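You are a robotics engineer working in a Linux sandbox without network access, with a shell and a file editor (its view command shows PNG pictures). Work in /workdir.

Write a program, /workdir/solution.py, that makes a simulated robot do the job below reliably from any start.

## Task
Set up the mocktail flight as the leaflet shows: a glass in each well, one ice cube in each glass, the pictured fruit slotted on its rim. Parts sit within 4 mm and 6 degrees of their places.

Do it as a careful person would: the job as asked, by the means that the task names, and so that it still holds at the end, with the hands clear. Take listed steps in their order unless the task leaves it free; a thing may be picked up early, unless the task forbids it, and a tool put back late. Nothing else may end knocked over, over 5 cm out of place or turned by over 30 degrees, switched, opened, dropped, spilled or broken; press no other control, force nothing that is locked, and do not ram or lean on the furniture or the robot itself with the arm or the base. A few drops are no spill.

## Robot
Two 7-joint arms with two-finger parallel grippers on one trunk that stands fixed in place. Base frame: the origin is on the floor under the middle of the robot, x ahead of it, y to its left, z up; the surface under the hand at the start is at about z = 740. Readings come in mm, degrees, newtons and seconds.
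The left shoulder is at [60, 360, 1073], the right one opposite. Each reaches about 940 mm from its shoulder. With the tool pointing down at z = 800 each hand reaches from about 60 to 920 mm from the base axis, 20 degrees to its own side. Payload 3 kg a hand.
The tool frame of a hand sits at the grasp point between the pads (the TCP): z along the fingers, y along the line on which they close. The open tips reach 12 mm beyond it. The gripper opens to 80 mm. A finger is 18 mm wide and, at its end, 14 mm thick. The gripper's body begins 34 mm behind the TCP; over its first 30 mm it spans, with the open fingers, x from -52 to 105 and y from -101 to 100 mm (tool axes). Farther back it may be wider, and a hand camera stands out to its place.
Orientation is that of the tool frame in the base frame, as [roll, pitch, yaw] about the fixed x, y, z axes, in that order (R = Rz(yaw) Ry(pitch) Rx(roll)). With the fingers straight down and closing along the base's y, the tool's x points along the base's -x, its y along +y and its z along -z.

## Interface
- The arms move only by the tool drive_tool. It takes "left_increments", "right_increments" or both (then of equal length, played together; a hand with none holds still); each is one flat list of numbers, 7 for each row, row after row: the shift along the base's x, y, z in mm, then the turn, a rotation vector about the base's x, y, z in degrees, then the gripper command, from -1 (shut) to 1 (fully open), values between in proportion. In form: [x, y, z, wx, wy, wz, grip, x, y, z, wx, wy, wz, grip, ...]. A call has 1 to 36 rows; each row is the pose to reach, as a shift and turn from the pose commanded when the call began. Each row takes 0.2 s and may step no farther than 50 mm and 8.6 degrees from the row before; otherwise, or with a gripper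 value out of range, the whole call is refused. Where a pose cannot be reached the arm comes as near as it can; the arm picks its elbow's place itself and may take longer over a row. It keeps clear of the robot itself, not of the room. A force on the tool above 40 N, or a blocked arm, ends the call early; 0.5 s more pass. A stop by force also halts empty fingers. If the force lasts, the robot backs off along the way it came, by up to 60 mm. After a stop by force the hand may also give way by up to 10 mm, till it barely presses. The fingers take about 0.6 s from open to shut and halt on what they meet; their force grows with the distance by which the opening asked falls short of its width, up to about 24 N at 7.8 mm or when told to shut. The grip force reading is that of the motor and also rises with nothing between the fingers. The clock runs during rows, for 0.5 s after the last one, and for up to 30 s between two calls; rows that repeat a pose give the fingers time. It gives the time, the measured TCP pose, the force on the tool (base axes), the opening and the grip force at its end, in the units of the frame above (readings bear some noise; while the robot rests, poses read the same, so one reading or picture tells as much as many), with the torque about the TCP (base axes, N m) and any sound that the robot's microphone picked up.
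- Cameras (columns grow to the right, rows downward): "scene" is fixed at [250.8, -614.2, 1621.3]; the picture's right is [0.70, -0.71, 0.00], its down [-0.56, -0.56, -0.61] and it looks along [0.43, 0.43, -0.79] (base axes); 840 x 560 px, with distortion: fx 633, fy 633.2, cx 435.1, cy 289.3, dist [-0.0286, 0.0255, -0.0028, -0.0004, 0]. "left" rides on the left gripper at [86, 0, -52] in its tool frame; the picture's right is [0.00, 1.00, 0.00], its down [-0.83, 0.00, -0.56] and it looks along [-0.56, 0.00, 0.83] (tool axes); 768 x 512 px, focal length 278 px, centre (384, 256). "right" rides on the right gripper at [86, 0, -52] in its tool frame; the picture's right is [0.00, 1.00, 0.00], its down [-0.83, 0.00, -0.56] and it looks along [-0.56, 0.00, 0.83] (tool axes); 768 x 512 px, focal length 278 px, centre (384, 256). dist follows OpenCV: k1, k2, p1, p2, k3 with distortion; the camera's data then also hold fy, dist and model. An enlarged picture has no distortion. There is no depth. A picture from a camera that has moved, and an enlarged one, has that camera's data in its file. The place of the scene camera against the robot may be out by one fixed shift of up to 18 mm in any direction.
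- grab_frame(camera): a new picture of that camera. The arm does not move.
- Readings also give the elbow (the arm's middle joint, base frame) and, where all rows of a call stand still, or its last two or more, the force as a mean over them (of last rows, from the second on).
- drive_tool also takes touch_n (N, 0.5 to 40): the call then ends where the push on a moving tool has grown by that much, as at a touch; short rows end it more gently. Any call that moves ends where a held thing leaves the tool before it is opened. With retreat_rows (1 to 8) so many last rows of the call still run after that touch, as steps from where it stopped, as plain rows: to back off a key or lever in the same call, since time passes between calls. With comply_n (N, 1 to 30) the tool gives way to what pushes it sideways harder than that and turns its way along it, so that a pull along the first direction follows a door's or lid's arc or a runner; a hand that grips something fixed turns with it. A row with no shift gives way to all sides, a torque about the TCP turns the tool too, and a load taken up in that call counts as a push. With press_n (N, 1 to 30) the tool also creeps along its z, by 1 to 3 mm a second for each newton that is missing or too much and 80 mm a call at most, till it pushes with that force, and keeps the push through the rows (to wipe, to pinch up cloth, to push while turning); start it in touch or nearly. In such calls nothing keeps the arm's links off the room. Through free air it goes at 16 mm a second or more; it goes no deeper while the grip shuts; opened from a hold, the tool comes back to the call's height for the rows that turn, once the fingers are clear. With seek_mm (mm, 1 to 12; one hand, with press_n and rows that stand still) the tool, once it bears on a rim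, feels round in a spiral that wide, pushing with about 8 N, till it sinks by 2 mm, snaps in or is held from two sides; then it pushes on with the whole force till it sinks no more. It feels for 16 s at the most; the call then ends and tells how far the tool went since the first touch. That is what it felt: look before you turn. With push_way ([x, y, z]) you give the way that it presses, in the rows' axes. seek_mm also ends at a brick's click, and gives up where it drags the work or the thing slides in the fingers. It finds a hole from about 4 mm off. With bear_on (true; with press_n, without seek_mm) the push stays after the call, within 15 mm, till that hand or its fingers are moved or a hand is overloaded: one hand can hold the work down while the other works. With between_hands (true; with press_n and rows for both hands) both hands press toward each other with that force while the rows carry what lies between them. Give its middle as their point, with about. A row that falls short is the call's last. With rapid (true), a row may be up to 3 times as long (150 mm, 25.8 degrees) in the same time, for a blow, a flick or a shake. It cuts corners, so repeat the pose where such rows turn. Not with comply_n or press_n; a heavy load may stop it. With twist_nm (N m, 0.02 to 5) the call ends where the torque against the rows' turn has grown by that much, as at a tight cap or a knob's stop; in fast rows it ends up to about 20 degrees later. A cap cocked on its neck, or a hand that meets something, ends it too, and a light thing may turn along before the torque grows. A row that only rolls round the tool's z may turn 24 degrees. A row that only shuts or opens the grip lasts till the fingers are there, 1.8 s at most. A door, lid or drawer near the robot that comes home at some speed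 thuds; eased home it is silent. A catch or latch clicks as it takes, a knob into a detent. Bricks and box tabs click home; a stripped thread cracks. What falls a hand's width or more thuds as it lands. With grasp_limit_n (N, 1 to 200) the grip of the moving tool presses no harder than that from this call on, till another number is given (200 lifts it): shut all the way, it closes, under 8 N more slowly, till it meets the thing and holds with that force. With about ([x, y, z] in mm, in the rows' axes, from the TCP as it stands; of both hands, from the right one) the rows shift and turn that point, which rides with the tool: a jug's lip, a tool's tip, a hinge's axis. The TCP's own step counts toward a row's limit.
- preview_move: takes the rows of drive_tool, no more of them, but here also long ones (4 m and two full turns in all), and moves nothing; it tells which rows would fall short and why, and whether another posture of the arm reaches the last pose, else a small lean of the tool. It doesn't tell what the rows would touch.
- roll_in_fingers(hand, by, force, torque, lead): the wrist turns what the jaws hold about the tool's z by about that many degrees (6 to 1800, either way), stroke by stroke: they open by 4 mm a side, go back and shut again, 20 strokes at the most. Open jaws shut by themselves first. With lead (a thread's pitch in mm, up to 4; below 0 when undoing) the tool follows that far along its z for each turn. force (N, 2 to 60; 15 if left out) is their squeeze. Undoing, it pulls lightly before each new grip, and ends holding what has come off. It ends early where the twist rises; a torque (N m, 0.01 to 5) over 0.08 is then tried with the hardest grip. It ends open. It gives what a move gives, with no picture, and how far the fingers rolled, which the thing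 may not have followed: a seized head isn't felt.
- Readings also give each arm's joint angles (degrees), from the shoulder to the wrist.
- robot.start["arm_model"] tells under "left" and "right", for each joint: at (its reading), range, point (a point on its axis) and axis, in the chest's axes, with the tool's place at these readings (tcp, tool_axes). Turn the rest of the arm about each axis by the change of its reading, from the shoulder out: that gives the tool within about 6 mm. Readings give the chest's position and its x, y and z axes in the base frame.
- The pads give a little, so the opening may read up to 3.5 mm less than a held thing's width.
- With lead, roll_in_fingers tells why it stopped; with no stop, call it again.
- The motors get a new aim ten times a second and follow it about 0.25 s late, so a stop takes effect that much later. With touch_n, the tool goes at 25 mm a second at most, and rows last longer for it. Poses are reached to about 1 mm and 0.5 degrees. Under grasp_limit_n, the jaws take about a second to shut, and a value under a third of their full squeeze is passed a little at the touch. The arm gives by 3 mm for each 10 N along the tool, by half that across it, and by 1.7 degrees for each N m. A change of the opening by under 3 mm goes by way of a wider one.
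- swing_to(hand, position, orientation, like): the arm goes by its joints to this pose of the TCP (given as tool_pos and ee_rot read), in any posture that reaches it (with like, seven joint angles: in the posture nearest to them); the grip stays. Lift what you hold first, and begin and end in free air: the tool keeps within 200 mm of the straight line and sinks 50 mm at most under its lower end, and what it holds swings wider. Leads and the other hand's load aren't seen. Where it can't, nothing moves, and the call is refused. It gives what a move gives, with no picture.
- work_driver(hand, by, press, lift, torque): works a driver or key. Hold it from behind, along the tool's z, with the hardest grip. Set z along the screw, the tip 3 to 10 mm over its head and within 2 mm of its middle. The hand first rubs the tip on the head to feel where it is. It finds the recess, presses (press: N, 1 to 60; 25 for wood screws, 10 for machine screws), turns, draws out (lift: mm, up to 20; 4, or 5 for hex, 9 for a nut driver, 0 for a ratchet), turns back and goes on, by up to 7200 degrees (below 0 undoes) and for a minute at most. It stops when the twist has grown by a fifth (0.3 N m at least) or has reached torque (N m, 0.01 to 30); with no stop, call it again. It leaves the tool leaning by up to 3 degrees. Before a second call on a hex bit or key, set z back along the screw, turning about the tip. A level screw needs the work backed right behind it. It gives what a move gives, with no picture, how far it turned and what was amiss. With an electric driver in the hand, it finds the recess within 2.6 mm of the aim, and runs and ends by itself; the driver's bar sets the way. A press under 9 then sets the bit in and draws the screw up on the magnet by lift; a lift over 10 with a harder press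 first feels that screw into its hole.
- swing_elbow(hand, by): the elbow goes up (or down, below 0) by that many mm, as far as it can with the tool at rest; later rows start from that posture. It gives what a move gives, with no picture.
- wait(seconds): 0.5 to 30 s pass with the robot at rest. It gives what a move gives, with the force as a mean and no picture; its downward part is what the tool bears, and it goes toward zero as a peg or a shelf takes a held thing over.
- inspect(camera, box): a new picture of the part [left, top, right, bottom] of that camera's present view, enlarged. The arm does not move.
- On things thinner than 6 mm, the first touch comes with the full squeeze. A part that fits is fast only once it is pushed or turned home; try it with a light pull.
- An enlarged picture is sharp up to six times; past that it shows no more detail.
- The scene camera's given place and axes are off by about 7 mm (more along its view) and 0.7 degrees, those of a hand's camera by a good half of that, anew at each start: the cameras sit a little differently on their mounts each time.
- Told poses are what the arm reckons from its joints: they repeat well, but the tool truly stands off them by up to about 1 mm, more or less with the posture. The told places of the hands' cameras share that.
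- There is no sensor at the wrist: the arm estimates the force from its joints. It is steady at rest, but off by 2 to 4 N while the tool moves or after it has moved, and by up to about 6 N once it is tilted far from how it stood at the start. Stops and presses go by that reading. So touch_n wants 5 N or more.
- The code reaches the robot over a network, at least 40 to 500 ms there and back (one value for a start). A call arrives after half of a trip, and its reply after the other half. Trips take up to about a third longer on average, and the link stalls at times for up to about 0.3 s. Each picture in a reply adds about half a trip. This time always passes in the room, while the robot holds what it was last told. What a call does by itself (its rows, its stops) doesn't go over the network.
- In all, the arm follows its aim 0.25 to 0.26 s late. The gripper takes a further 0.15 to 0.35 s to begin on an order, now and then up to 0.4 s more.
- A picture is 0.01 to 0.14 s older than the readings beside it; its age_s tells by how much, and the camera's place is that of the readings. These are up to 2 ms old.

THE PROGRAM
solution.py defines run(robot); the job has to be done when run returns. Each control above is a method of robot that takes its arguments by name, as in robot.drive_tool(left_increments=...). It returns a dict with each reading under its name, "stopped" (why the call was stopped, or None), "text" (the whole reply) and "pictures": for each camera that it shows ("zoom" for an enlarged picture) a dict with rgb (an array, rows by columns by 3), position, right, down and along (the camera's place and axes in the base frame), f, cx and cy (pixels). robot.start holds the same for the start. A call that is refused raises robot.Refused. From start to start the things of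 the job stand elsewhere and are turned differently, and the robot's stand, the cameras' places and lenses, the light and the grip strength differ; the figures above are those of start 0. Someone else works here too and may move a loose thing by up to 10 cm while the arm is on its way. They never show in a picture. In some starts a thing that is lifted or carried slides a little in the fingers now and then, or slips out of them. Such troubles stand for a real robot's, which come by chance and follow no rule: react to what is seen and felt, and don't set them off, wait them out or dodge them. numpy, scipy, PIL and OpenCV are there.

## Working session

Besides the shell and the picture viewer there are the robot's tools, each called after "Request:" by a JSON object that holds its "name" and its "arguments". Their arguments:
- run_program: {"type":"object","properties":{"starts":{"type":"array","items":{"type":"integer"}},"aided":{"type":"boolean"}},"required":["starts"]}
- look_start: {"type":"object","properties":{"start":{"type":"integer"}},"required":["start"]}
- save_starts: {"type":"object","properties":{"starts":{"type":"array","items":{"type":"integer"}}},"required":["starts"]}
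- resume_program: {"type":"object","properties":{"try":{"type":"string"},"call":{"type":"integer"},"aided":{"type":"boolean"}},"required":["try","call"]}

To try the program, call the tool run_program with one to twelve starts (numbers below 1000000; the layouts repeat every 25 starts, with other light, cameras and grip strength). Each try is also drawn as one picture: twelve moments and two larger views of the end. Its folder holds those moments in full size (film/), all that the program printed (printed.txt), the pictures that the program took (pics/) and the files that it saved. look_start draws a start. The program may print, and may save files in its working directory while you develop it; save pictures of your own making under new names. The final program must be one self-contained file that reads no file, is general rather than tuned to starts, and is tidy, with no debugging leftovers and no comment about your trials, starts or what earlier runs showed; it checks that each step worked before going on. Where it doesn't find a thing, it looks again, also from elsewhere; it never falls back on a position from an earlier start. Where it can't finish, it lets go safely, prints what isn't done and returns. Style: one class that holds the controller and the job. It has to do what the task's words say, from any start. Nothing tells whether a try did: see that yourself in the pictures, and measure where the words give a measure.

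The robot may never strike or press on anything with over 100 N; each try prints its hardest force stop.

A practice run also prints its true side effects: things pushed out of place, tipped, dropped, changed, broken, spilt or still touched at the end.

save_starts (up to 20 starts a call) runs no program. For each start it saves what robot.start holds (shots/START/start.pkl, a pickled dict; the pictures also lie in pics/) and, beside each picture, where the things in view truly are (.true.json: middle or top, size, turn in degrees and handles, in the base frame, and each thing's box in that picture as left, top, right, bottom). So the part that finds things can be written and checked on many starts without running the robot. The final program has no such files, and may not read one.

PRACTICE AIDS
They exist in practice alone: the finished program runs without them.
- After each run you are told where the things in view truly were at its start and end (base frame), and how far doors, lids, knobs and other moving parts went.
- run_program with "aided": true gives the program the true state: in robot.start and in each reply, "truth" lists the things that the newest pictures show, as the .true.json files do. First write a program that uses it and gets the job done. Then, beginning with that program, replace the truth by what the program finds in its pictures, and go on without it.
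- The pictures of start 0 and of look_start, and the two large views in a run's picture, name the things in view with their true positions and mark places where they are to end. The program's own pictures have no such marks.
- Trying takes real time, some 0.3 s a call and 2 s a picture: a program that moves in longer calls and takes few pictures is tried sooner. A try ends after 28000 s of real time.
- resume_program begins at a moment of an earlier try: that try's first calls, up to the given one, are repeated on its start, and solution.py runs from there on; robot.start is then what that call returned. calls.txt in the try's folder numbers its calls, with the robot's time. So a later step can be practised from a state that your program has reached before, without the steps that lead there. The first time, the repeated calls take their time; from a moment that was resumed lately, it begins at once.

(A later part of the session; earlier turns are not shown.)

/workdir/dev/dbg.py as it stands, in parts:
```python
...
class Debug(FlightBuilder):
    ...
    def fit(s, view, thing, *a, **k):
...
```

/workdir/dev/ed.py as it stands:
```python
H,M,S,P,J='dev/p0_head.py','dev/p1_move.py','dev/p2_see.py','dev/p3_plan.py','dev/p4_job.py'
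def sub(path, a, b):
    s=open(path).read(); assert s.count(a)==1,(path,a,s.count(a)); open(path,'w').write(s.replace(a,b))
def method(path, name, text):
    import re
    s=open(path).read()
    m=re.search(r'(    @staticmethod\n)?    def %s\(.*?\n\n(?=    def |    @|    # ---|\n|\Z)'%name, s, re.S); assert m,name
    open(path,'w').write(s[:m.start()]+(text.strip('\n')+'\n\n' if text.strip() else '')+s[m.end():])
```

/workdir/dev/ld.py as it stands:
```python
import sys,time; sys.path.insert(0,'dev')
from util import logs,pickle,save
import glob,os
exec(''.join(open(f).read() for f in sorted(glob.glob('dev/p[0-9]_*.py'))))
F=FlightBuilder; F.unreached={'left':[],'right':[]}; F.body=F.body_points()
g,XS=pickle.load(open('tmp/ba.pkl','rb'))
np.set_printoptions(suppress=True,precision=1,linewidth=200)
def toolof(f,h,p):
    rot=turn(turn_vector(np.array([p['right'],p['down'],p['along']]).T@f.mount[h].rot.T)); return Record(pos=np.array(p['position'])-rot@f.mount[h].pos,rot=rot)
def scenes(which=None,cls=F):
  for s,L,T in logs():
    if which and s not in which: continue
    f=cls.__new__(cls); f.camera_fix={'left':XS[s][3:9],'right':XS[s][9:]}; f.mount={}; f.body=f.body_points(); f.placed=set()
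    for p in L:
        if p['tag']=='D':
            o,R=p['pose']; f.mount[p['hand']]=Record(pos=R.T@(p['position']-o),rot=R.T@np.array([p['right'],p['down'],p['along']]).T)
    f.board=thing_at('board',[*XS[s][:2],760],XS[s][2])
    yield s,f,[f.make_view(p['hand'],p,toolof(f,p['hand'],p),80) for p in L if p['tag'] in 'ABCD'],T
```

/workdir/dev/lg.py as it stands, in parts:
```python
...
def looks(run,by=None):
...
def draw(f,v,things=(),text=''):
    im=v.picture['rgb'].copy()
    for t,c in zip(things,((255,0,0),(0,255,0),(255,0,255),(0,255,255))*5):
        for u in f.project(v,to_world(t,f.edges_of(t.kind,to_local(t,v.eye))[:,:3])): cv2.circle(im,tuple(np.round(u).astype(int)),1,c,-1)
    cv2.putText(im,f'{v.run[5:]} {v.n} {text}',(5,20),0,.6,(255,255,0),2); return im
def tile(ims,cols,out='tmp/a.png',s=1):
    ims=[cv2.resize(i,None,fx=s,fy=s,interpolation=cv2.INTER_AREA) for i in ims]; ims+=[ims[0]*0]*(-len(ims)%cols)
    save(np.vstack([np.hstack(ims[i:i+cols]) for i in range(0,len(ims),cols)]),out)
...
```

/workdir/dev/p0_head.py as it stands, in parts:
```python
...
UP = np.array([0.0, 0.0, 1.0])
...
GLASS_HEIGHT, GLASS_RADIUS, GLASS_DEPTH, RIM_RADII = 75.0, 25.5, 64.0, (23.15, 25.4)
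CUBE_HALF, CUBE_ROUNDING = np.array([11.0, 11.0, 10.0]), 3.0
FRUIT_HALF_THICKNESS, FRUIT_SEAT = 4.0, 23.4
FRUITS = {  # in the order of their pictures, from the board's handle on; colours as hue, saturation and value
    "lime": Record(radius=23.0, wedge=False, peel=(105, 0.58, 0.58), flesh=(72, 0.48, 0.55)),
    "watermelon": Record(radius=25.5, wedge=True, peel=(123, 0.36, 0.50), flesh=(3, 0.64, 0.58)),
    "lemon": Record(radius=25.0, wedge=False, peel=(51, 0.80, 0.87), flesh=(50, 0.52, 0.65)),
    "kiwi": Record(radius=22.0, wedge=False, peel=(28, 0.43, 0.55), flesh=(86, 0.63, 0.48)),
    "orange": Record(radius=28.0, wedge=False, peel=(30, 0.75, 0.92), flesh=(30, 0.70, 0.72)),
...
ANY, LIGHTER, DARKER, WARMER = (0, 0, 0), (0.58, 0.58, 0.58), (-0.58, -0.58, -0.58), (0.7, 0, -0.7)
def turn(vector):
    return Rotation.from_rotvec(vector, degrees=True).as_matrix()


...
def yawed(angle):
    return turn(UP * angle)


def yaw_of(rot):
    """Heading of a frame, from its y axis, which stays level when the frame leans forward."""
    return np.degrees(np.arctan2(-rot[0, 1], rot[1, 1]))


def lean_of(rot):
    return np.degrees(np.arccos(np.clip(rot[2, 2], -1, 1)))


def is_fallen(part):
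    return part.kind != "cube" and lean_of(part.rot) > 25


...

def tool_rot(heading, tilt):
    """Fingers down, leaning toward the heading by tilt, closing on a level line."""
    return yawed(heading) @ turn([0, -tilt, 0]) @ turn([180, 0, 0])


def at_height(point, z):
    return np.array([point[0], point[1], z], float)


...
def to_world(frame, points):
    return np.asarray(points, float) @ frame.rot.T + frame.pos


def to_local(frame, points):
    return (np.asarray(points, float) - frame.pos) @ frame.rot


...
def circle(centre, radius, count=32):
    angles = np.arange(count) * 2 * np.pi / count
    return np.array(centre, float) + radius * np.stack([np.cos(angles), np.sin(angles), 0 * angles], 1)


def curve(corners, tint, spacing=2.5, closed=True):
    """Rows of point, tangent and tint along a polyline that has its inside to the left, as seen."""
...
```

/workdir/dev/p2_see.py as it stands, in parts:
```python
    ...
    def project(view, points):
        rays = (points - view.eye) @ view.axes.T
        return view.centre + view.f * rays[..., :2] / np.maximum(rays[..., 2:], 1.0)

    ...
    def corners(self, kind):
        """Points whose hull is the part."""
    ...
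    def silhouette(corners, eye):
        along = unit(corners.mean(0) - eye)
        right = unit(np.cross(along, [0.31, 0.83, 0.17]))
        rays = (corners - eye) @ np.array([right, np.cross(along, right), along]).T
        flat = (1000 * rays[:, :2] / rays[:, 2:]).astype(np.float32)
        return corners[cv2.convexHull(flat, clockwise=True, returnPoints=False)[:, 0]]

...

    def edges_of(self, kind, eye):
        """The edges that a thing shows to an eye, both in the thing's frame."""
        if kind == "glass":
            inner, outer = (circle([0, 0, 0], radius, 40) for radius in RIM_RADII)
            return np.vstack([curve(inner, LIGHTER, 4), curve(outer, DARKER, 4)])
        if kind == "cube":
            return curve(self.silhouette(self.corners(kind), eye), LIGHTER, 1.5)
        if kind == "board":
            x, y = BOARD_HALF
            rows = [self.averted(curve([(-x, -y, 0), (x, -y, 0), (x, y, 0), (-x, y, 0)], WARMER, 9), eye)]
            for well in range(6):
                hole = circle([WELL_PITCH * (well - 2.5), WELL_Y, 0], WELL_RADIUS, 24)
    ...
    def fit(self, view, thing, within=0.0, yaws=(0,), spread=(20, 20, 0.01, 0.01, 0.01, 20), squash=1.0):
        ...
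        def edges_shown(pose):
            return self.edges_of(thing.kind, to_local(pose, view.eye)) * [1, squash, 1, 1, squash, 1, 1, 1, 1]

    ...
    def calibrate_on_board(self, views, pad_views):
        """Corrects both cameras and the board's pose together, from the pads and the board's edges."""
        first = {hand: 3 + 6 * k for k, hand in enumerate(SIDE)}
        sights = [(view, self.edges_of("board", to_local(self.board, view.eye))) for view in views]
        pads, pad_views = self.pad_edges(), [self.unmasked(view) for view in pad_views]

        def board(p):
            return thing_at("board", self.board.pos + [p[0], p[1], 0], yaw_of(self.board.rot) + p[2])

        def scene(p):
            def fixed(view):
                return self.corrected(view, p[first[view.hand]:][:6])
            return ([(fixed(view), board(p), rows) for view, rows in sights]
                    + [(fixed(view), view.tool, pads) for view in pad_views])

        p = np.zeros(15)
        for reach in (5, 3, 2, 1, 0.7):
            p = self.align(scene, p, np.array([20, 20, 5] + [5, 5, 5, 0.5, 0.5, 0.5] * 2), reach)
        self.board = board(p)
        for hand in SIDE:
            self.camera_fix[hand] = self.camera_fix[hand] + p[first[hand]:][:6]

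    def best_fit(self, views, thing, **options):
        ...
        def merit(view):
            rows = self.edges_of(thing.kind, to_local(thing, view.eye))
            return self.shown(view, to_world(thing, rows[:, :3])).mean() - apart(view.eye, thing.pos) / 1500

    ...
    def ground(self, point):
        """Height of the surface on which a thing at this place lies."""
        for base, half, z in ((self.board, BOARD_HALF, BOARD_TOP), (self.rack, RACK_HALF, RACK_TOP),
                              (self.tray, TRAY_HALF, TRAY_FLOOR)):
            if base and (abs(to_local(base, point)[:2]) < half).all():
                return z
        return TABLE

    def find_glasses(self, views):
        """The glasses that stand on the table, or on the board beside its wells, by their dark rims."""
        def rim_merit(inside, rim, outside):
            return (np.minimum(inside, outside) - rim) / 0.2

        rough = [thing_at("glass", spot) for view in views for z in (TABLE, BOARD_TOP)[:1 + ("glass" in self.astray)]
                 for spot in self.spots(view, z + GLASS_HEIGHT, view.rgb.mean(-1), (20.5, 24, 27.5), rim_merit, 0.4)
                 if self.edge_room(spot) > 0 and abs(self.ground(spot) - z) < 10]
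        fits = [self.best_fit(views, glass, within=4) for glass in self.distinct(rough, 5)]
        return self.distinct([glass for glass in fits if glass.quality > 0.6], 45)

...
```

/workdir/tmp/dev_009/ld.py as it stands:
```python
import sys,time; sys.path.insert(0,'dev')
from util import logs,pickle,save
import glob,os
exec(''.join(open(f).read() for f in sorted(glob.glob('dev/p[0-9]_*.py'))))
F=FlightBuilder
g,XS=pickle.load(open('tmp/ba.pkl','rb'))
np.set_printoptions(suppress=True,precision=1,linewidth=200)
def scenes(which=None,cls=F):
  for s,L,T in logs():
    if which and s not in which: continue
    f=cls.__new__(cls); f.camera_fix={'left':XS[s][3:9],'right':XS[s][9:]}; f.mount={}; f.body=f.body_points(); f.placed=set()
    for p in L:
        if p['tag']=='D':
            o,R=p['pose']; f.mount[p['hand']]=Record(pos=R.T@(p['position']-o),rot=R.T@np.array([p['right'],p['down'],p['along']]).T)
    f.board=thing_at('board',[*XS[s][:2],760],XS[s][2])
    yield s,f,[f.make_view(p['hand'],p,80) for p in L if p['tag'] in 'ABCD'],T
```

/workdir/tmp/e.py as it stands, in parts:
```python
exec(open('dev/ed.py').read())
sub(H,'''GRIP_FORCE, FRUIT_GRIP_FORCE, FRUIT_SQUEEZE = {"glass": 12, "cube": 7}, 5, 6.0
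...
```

View /workdir/tmp/a.png

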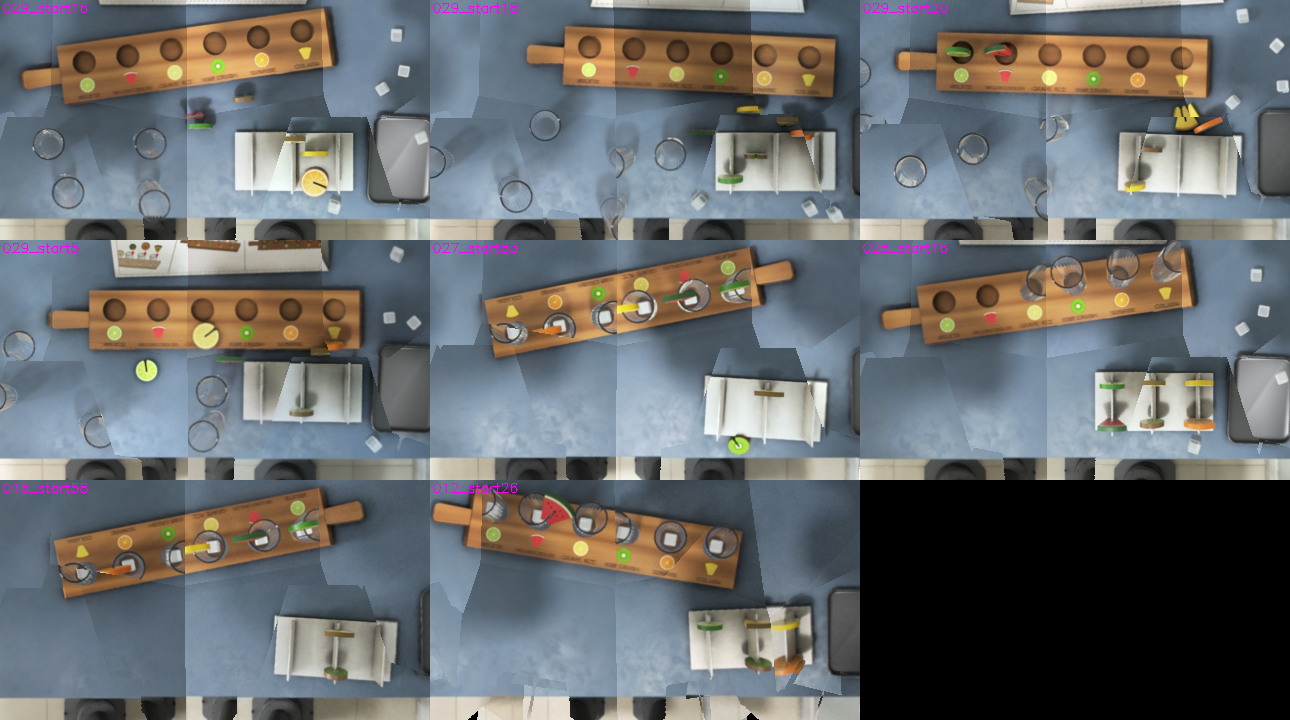

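```bash
cd /workdir; python3 - <<'E'
exec(open('dev/ed.py').read())
sub(H,'''CUBE_HALF, CUBE_ROUNDING''','''GLASS_PROFILE = ((25.4, 0), (25.0, -25), (23.8, -50), (21.4, -63), (22.0, -75))  # radius and height
CUBE_HALF, CUBE_ROUNDING''')
sub(H,'''def tool_rot(heading''','''def lying(heading):
    """The orientation of a part that lies with its foot toward the heading."""
    return yawed(heading) @ turn([0, -90, 0])


def tool_rot(heading''')
sub(S,'''    def edges_of(self, kind, eye):
        """The edges that a thing shows to an eye, both in the thing's frame."""
        if kind == "glass":
''','''    def edges_of(self, thing, view):
        """The edges that a thing shows in a view, in the thing's frame."""
        kind, eye = thing.kind, to_local(thing, view.eye)
        if kind == "glass" and is_fallen(thing):
            wall = np.vstack([circle([0, 0, z], radius) for radius, z in GLASS_PROFILE])
            return curve(self.silhouette(wall, eye), ANY, 3)
        if kind == "glass":
''')
sub(S,'self.edges_of(thing.kind, to_local(pose, view.eye))','self.edges_of(pose, view)')
sub(S,'self.edges_of("board", to_local(self.board, view.eye))','self.edges_of(self.board, view)')
sub(S,'self.edges_of(thing.kind, to_local(thing, view.eye))','self.edges_of(thing, view)')
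sub(S,'''    def find_glasses(self''','''    @staticmethod
    def waist(kind):
        """The point of a fallen part across which the fingers take it."""
        return UP * (-12 if kind == "glass" else 12 if FRUITS[kind].wedge else -3)

    def resting(self, kind, point, rot):
        """A part with its waist over this point, resting on what is there."""
        pos = at_height(point - rot @ self.waist(kind), self.ground(point) - (self.corners(kind) @ rot[2]).min())
        return Record(kind=kind, pos=pos, rot=rot, quality=0.0, well=None)

    def find_glasses(self''')
E
sed -i "s/f.edges_of(t.kind,to_local(t,v.eye))/f.edges_of(t,v)/" dev/lg.py
OMP_NUM_THREADS=1 python3 - <<'E'
exec(open('dev/lg.py').read())
ims=[]
for run,ns in (('029_start18',[198,200,202]),('029_start20',[206,210])):
  for f,v in looks(run,ns):
    fits=[f.fit(v,Record(kind='glass',pos=v.at+37.5*lying(h)[:,2],rot=lying(h)),within=6,spread=(20,20,1,2,2,20)) for h in range(0,360,8)]
    fits.sort(key=lambda g:-g.quality); g=fits[0]; print(v.n,[(round(x.quality,2),round(yaw_of(x.rot))) for x in fits[:5]],to_world(g,[0,0,-37.5])-v.at,lean_of(g.rot))
    im=draw(f,v,[g]); u=f.project(v,v.at).astype(int); ims.append(np.pad(im,((200,200),(200,200),(0,0)))[u[1]:u[1]+400,u[0]:u[0]+400])
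tile(ims,3)
E
```

```text
198 [(np.float64(0.86), -160), (np.float64(0.85), 23), (np.float64(0.82), 19), (np.float64(0.79), -153), (np.float64(0.72), -175)] [-2.  -1.5  1.5] 92.00019534960029
200 [(np.float64(0.93), 168), (np.float64(0.78), -16), (np.float64(0.75), -144), (np.float64(0.74), -1), (np.float64(0.74), -10)] [ 0.   0.3 -3. ] 89.10693903965033
206 [(np.float64(0.94), 175), (np.float64(0.84), 1), (np.float64(0.78), 151), (np.float64(0.76), -112), (np.float64(0.76), -64)] [ 1.   0.2 -4.5] 83.90741346491426
210 [(np.float64(0.92), -50), (np.float64(0.91), -53), (np.float64(0.88), 127), (np.float64(0.82), 122), (np.float64(0.82), 138)] [-1.9  1.9 -2.4] 88.05508497340178
```

View /workdir/tmp/a.png

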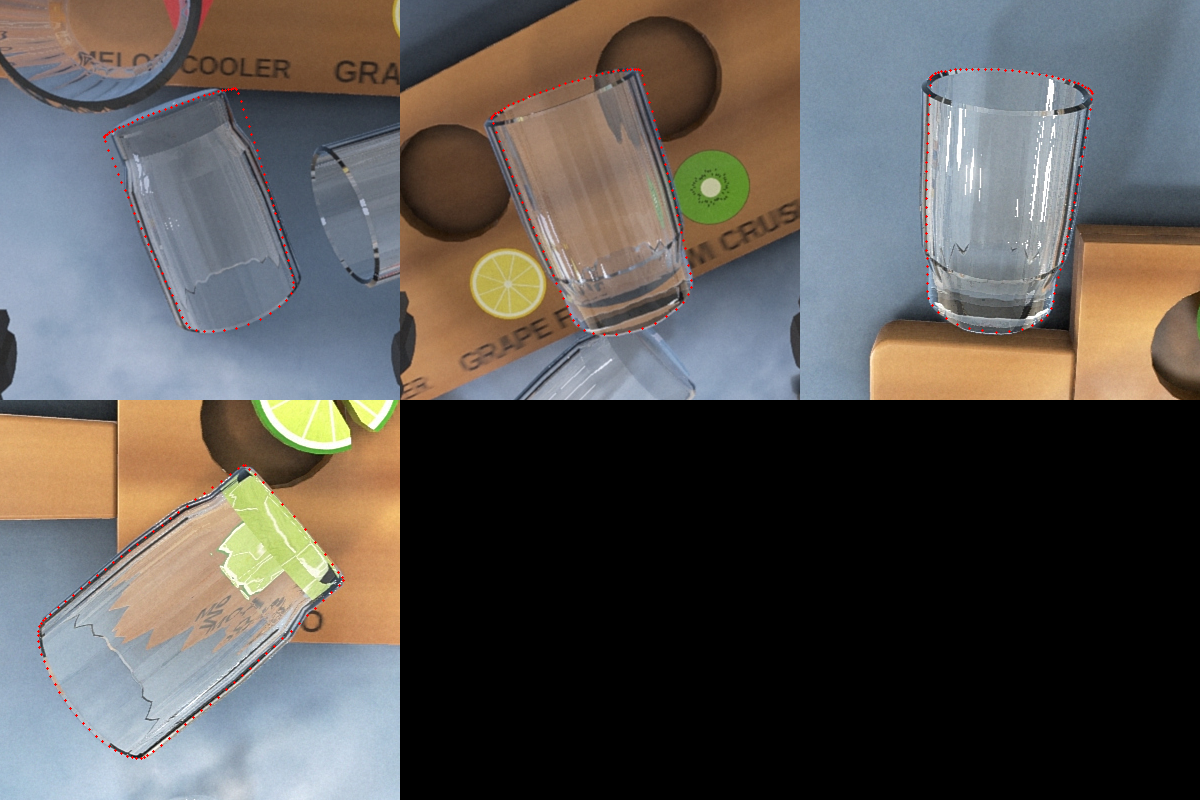

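```bash
cd /workdir && wc dev/p*.py && cat dev/mk.sh && ls
```

```text
  154   847  6375 dev/p0_head.py
  154   987  8648 dev/p1_move.py
  521  3392 29530 dev/p2_see.py
  321  2391 19799 dev/p3_plan.py
  477  2586 24524 dev/p4_job.py
 1627 10203 88876 total
#!/bin/sh
cd /workdir; cat dev/p[0-9]_*.py > solution.py
for f in "$@"; do cat dev/$f.py >> solution.py; done
python3 -m py_compile solution.py && wc -l solution.py
__pycache__
bak
dev
pics
runs
shots
solution.py
start0
tmp
```

```bash
cd /workdir && cat dev/p0_head.py dev/p1_move.py
```

```text
"""Sets up the mocktail flight: glasses into the wells, an ice cube into each, fruit onto the rims.

Lengths are in mm and angles in degrees, in the base frame. The hands work leaning
forward with their cameras on top, which lets them reach the wells and see straight down.
"""
from itertools import product
from types import SimpleNamespace as Record

import cv2
import numpy as np
from scipy.ndimage import gaussian_filter1d, maximum_filter
from scipy.spatial.transform import Rotation

UP = np.array([0.0, 0.0, 1.0])
SIDE = {"right": -1, "left": 1}

# The arms.
SHOULDER = np.array([60.0, 360.0, 1073.0])
UPPER_ARM, FOREARM, FOREARM_KINK = 326.6, 392.8, 12.1
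HAND_LENGTH, WRIST_OFFSET, WRIST_RADIUS, CAMERA_PLACE = 207.0, 88.0, 60.0, np.array([86.0, 0.0, -52.0])
TILTS = (0, 6, 12, 18, 24, 29, 34, 38, 42)
# The hands look from these (x, y, heading and tilt), and wait near the last.
STATIONS = ((770, 420, 14, 34), (760, 120, -8, 34), (650, 140, -10, 20), (590, 260, 0, 6), (680, 460, 18, 18))
# What it costs to set a part down on its way, and to slide a cube first, against tight or strained grips.
RELAY_COST, SLIDE_COST = 4.0, 1.0

# The table and what stands on it. The board's x runs away from its handle, the rack's along its fins.
TABLE, TABLE_HUE = 740.0, (0.85, 1.0, 1.14)
MAP_X, MAP_Y, MAP_CELL = (440, 1120), (-860, 860), 2.0
BOARD_HALF, HANDLE_HALF, BOARD_TOP = (270.0, 58.0), (37.5, 17.0), TABLE + 20
WELL_PITCH, WELL_Y, WELL_RADIUS, WELL_FLOOR, PICTURE_Y = 88.0, 19.0, 23.1, TABLE + 12, -27.0
RACK_HALF, RACK_TOP, FIN_TOP, FIN_YS, FIN_HALF = (60.0, 120.0), TABLE + 8, TABLE + 48, (85, 0, -85), 55.0
TRAY_HALF, TRAY_FLOOR, TRAY_TOP = (90.0, 62.0), TABLE + 4, TABLE + 14

# The parts. A glass's origin is the middle of its rim, a cube's its middle, and a
# fruit's the end of its slot, with x square to its faces and the slot opening downward.
GLASS_HEIGHT, GLASS_RADIUS, GLASS_DEPTH, RIM_RADII = 75.0, 25.5, 64.0, (23.15, 25.4)
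GLASS_PROFILE = ((25.4, 0), (25.0, -25), (23.8, -50), (21.4, -63), (22.0, -75))  # radius and height
CUBE_HALF, CUBE_ROUNDING = np.array([11.0, 11.0, 10.0]), 3.0
FRUIT_HALF_THICKNESS, FRUIT_SEAT = 4.0, 23.4
FRUITS = {  # in the order of their pictures, from the board's handle on; colours as hue, saturation and value
    "lime": Record(radius=23.0, wedge=False, peel=(105, 0.58, 0.58), flesh=(72, 0.48, 0.55)),
    "watermelon": Record(radius=25.5, wedge=True, peel=(123, 0.36, 0.50), flesh=(3, 0.64, 0.58)),
    "lemon": Record(radius=25.0, wedge=False, peel=(51, 0.80, 0.87), flesh=(50, 0.52, 0.65)),
    "kiwi": Record(radius=22.0, wedge=False, peel=(28, 0.43, 0.55), flesh=(86, 0.63, 0.48)),
    "orange": Record(radius=28.0, wedge=False, peel=(30, 0.75, 0.92), flesh=(30, 0.70, 0.72)),
    "pineapple": Record(radius=25.5, wedge=True, peel=(39, 0.52, 0.50), flesh=(44, 0.60, 0.64)),
}
KINDS = ("glass", "cube", *FRUITS)
GRIP_FORCE, FRUIT_GRIP_FORCE, FULL_FORCE = {"glass": 12, "cube": 7, "kiwi": 1}, 5, 200
# How far off its place a part may sit and how far turned, and from where on it is set right.
ASKED_FIT, AIMED_FIT, FRUIT_AIMED_FIT = (4.0, 6.0), {"glass": (3.5, 6.0), "cube": (3.4, 4.0)}, (2.7, 3.5)
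ROCKING_ANGLES = (9.0, 13.0)  # ice begins to slide in a glass between these
LEAFLET_STEPS = ("glass", "cube", ("lime", "watermelon", "lemon"), ("kiwi", "orange", "pineapple"))

# How the colour changes from outside a curve to inside it.
ANY, LIGHTER, DARKER, WARMER = (0, 0, 0), (0.58, 0.58, 0.58), (-0.58, -0.58, -0.58), (0.7, 0, -0.7)


def turn(vector):
    return Rotation.from_rotvec(vector, degrees=True).as_matrix()


def turn_vector(matrix):
    return Rotation.from_matrix(matrix).as_rotvec(degrees=True)


def yawed(angle):
    return turn(UP * angle)


def yaw_of(rot):
    """Heading of a frame, from its y axis, which stays level when the frame leans forward."""
    return np.degrees(np.arctan2(-rot[0, 1], rot[1, 1]))


def lean_of(rot):
    return np.degrees(np.arccos(np.clip(rot[2, 2], -1, 1)))


def is_fallen(part):
    return part.kind != "cube" and lean_of(part.rot) > 25


def wrap(angle, period):
    return (angle + period / 2) % period - period / 2


def lying(heading):
    """The orientation of a part that lies with its foot toward the heading."""
    return yawed(heading) @ turn([0, -90, 0])


def tool_rot(heading, tilt):
    """Fingers down, leaning toward the heading by tilt, closing on a level line."""
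    return yawed(heading) @ turn([0, -tilt, 0]) @ turn([180, 0, 0])


def at_height(point, z):
    return np.array([point[0], point[1], z], float)


def apart(a, b):
    return float(np.hypot(a[0] - b[0], a[1] - b[1]))


def unit(vectors):
    return vectors / (np.linalg.norm(vectors, axis=-1, keepdims=True) + 1e-9)


def lattice(*axes):
    return np.array(list(product(*axes)), float)


def thing_at(kind, pos, yaw=0.0):
    return Record(kind=kind, pos=np.array(pos, float), rot=yawed(yaw), quality=0.0, well=None)


def to_world(frame, points):
    return np.asarray(points, float) @ frame.rot.T + frame.pos


def to_local(frame, points):
    return (np.asarray(points, float) - frame.pos) @ frame.rot


def placed_in(frame, thing):
    return Record(kind=thing.kind, pos=to_world(frame, thing.pos), rot=frame.rot @ thing.rot)


def seen_from(frame, thing):
    return Record(kind=thing.kind, pos=to_local(frame, thing.pos), rot=frame.rot.T @ thing.rot)


def circle(centre, radius, count=32):
    angles = np.arange(count) * 2 * np.pi / count
    return np.array(centre, float) + radius * np.stack([np.cos(angles), np.sin(angles), 0 * angles], 1)


def curve(corners, tint, spacing=2.5, closed=True):
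    """Rows of point, tangent and tint along a polyline that has its inside to the left, as seen."""
    corners = np.asarray(corners, float)
    sides = np.diff(np.vstack([corners, corners[:1]]) if closed else corners, axis=0)
    counts = np.maximum(1, np.round(np.linalg.norm(sides, axis=1) / spacing)).astype(int)
    side = np.repeat(np.arange(len(sides)), counts)
    share = (np.arange(len(side)) - (np.cumsum(counts) - counts)[side] + 0.5) / counts[side]
    return np.hstack([corners[side] + share[:, None] * sides[side], unit(sides)[side], np.tile(tint, (len(side), 1))])


def sample(image, pixels):
    pixels = np.asarray(pixels, np.float32)
    return cv2.remap(image, pixels[..., 0], pixels[..., 1], cv2.INTER_LINEAR, borderMode=cv2.BORDER_REPLICATE)



class FlightBuilder:
    """The controller of the two arms, and the job. A step that doesn't work out raises RuntimeError."""

    def __init__(self, robot):
        self.robot, self.state = robot, robot.start
        self.aim = {hand: self.tool(hand) for hand in SIDE}
        self.opening = {hand: 80.0 for hand in SIDE}
        self.held = {hand: None for hand in SIDE}  # in the tool's frame
        self.unreached = {hand: [] for hand in SIDE}  # poses of which the arms have fallen short
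        self.way_back = {}  # where each hand took its load from, and with which grip
        self.mount = {hand: self.mount_of(hand, robot.start["pictures"][hand]) for hand in SIDE}
        self.camera_fix = {hand: np.zeros(6) for hand in SIDE}
        self.body = self.body_points()
        self.board = self.rack = self.tray = self.leaflet = self.table = None
        self.rounds, self.troubled = 0, False
        self.loose = []  # parts that wait
        self.placed, self.sound = set(), set()  # kind and well of the parts that are in place, and seen to sit well
        self.astray = set()  # kinds of which a part was lost on the way

    # ---------------------------------------------------------------- moving

    def tool(self, hand):
        return Record(pos=np.array(self.state[hand + "_tool_pos"], float),
                      rot=Rotation.from_euler("xyz", self.state[hand + "_ee_rot"], degrees=True).as_matrix())

    def mount_of(self, hand, picture):
        axes = np.array([picture["right"], picture["down"], picture["along"]], float)
        return Record(pos=CAMERA_PLACE, rot=self.tool(hand).rot.T @ axes.T, f=picture["f"],
                      size=np.array(np.shape(picture["rgb"])[1::-1], float))

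    @staticmethod
    def winding(hand, rot):
        """The heading, counted so that the wrist can go from any value to any other."""
        return 70 * SIDE[hand] + wrap(yaw_of(rot) + 180 - 70 * SIDE[hand], 360)

    def line(self, hand, start, end, step):
        """One pose for each row on the straight way between two poses."""
        swing = self.winding(hand, end.rot) - self.winding(hand, start.rot)
        rest = turn_vector(yawed(-swing) @ end.rot @ start.rot.T)
        count = 1 + int(max(np.linalg.norm(end.pos - start.pos) / step, np.hypot(swing, np.linalg.norm(rest)) / 4.8))
        return [Record(pos=start.pos + share * (end.pos - start.pos),
                       rot=yawed(share * swing) @ turn(share * rest) @ start.rot)
                for share in np.arange(1, count + 1) / count]

    def drive(self, paths, **options):
        """Plays each hand's poses, and tells whether it got to their end."""
        for first in range(0, max(map(len, paths.values())), 36):
            rows = {}
            for hand, path in paths.items():
                aim, part = self.aim[hand], path[first:first + 36]
                grip = self.opening[hand] / 40 - 1
                rows[hand + "_increments"] = [float(value) for pose in part for value in
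                                              (*(pose.pos - aim.pos), *turn_vector(pose.rot @ aim.rot.T), grip)]
                self.aim[hand] = part[-1]
            self.state = self.robot.drive_tool(**rows, **options)
            arrived = not self.state["stopped"]
            for hand in paths:
                aim, tool = self.aim[hand], self.tool(hand)
                shift, twist = tool.pos - aim.pos, turn_vector(tool.rot @ aim.rot.T)
                arrived &= np.linalg.norm(shift) < 6 and np.linalg.norm(twist) < 4
                self.aim[hand] = Record(pos=aim.pos + 0.3 * shift, rot=turn(0.3 * twist) @ aim.rot) if arrived else tool
                if not (arrived or self.state["stopped"]):
                    self.unreached[hand].append(aim)
            if not arrived:
                for hand in paths:
                    self.check_hold(hand, settle=True)
                return False
        return True

    def holds(self, hand, kind):
        return 0.72 * self.width_of(kind) < self.state[hand + "_grip_width"] < self.width_of(kind) + 1.5

    def check_hold(self, hand, settle=False):
        """Makes sure that the hand still has its load, after a stop by giving the fingers time to shut."""
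        if self.held[hand] and settle:
            state = self.robot.drive_tool(**{hand + "_increments": [0, 0, 0, 0, 0, 0, -1] * 8})
            self.state = {**state, "stopped": self.state["stopped"]}
        if self.held[hand] and not self.holds(hand, self.held[hand].kind):
            kind, self.held[hand] = self.held[hand].kind, None
            self.astray.add(kind)
            raise RuntimeError(f"the {kind} slipped out of the fingers")

    def try_move(self, hand, pos, rot=None, step=30, **options):
        end = Record(pos=np.array(pos, float), rot=self.aim[hand].rot if rot is None else rot)
        return self.drive({hand: self.line(hand, self.aim[hand], end, step)}, **options)

    def move(self, hand, pos, rot=None, step=30, **options):
        if not self.try_move(hand, pos, rot, step, **options):
            raise RuntimeError(f"the {hand} hand did not get there ({self.state['stopped'] or 'out of reach'})")

    def home_in(self, hand, pos, rot, point, heights):
        """Sinks through these heights over a pose, steering by the readings so that a point of the tool keeps over its aim."""
        self.move(hand, pos + heights[0] * UP, rot, step=5)
        for height in heights[1:]:
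            aim, tool = self.aim[hand], self.tool(hand)
            miss = pos + rot @ point - to_world(tool, point)
            self.move(hand, at_height(aim.pos + 0.8 * miss, pos[2] + height), rot, step=1)

    def follow(self, hand, path, **options):
        """Plays a long path, with a second go at its end if the arm falls a little short of that."""
        if self.drive({hand: path}, **options):
            return
        end = path[-1]
        if self.state["stopped"] or apart(self.aim[hand].pos, end.pos) > 20 or not self.try_move(hand, end.pos, end.rot, step=5):
            raise RuntimeError(f"the {hand} hand did not get there ({self.state['stopped'] or 'out of reach'})")

    def travel(self, hand, pos, rot):
        """Goes up clear of everything, across, and down to the pose."""
        start, height = self.aim[hand], self.cruise(hand)
        stops = [start, Record(pos=at_height(start.pos, max(height, start.pos[2])), rot=start.rot),
                 Record(pos=at_height(pos, max(height, pos[2])), rot=rot), Record(pos=np.array(pos, float), rot=rot)]
        steps = (18, 30 if self.held[hand] else 45, 22)
        path = [pose for a, b, step in zip(stops, stops[1:], steps) for pose in (*self.line(hand, a, b, step), b)]
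        self.follow(hand, path, **({} if self.held[hand] else {"grasp_limit_n": FULL_FORCE}))

    def convey(self, hand, pos, rot):
        self.follow(hand, self.low_path(hand, Record(pos=pos, rot=rot)))

    def cruise(self, hand):
        """The height at which the tool and its load pass over all that stands on the table."""
        top = WELL_FLOOR + GLASS_HEIGHT + (25 if any(kind in FRUITS for kind, _ in self.placed) else 0)
        held = self.held[hand]
        hang = -(to_world(held, self.corners(held.kind)) @ self.aim[hand].rot[2]).min() if held else 0
        return top + max(hang, 15) + 14

    def set_opening(self, hand, opening, rows=2, **options):
        self.opening[hand] = min(opening, 80.0)
        self.drive({hand: [self.aim[hand]] * rows}, **options)
        return self.state[hand + "_grip_width"]

    @staticmethod
    def station(hand, x, y, heading, tilt):
        return np.array([x, y * SIDE[hand], TABLE + 230]), tool_rot(heading * SIDE[hand], tilt)

    def swing_home(self, hand):
        """Takes the arm by its joints to its working posture: elbow up, camera on top."""
        pos, rot = self.station(hand, *STATIONS[-1])
        angles = Rotation.from_matrix(rot).as_euler("xyz", degrees=True)
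        self.state = self.robot.swing_to(hand=hand, position=pos.tolist(), orientation=angles.tolist(),
                                         like=[-10, 15, 0, 130, 0, 20, -180])
        self.aim[hand] = self.tool(hand)

    def park(self, hand):
        """Takes the hand to its end of the table."""
        x, y, heading, tilt = STATIONS[-1]
        farther = 0 if self.table is None else np.clip(max(SIDE[hand] * self.table[:, 1]) - 125 - y, 0, 120)
        pos, rot = self.station(hand, x, y + farther, heading + farther / 15, tilt)
        if np.linalg.norm(self.aim[hand].pos - pos) > 10:
            self.travel(hand, pos, rot)

    def make_way_for(self, hand):
        self.park("left" if hand == "right" else "right")
```

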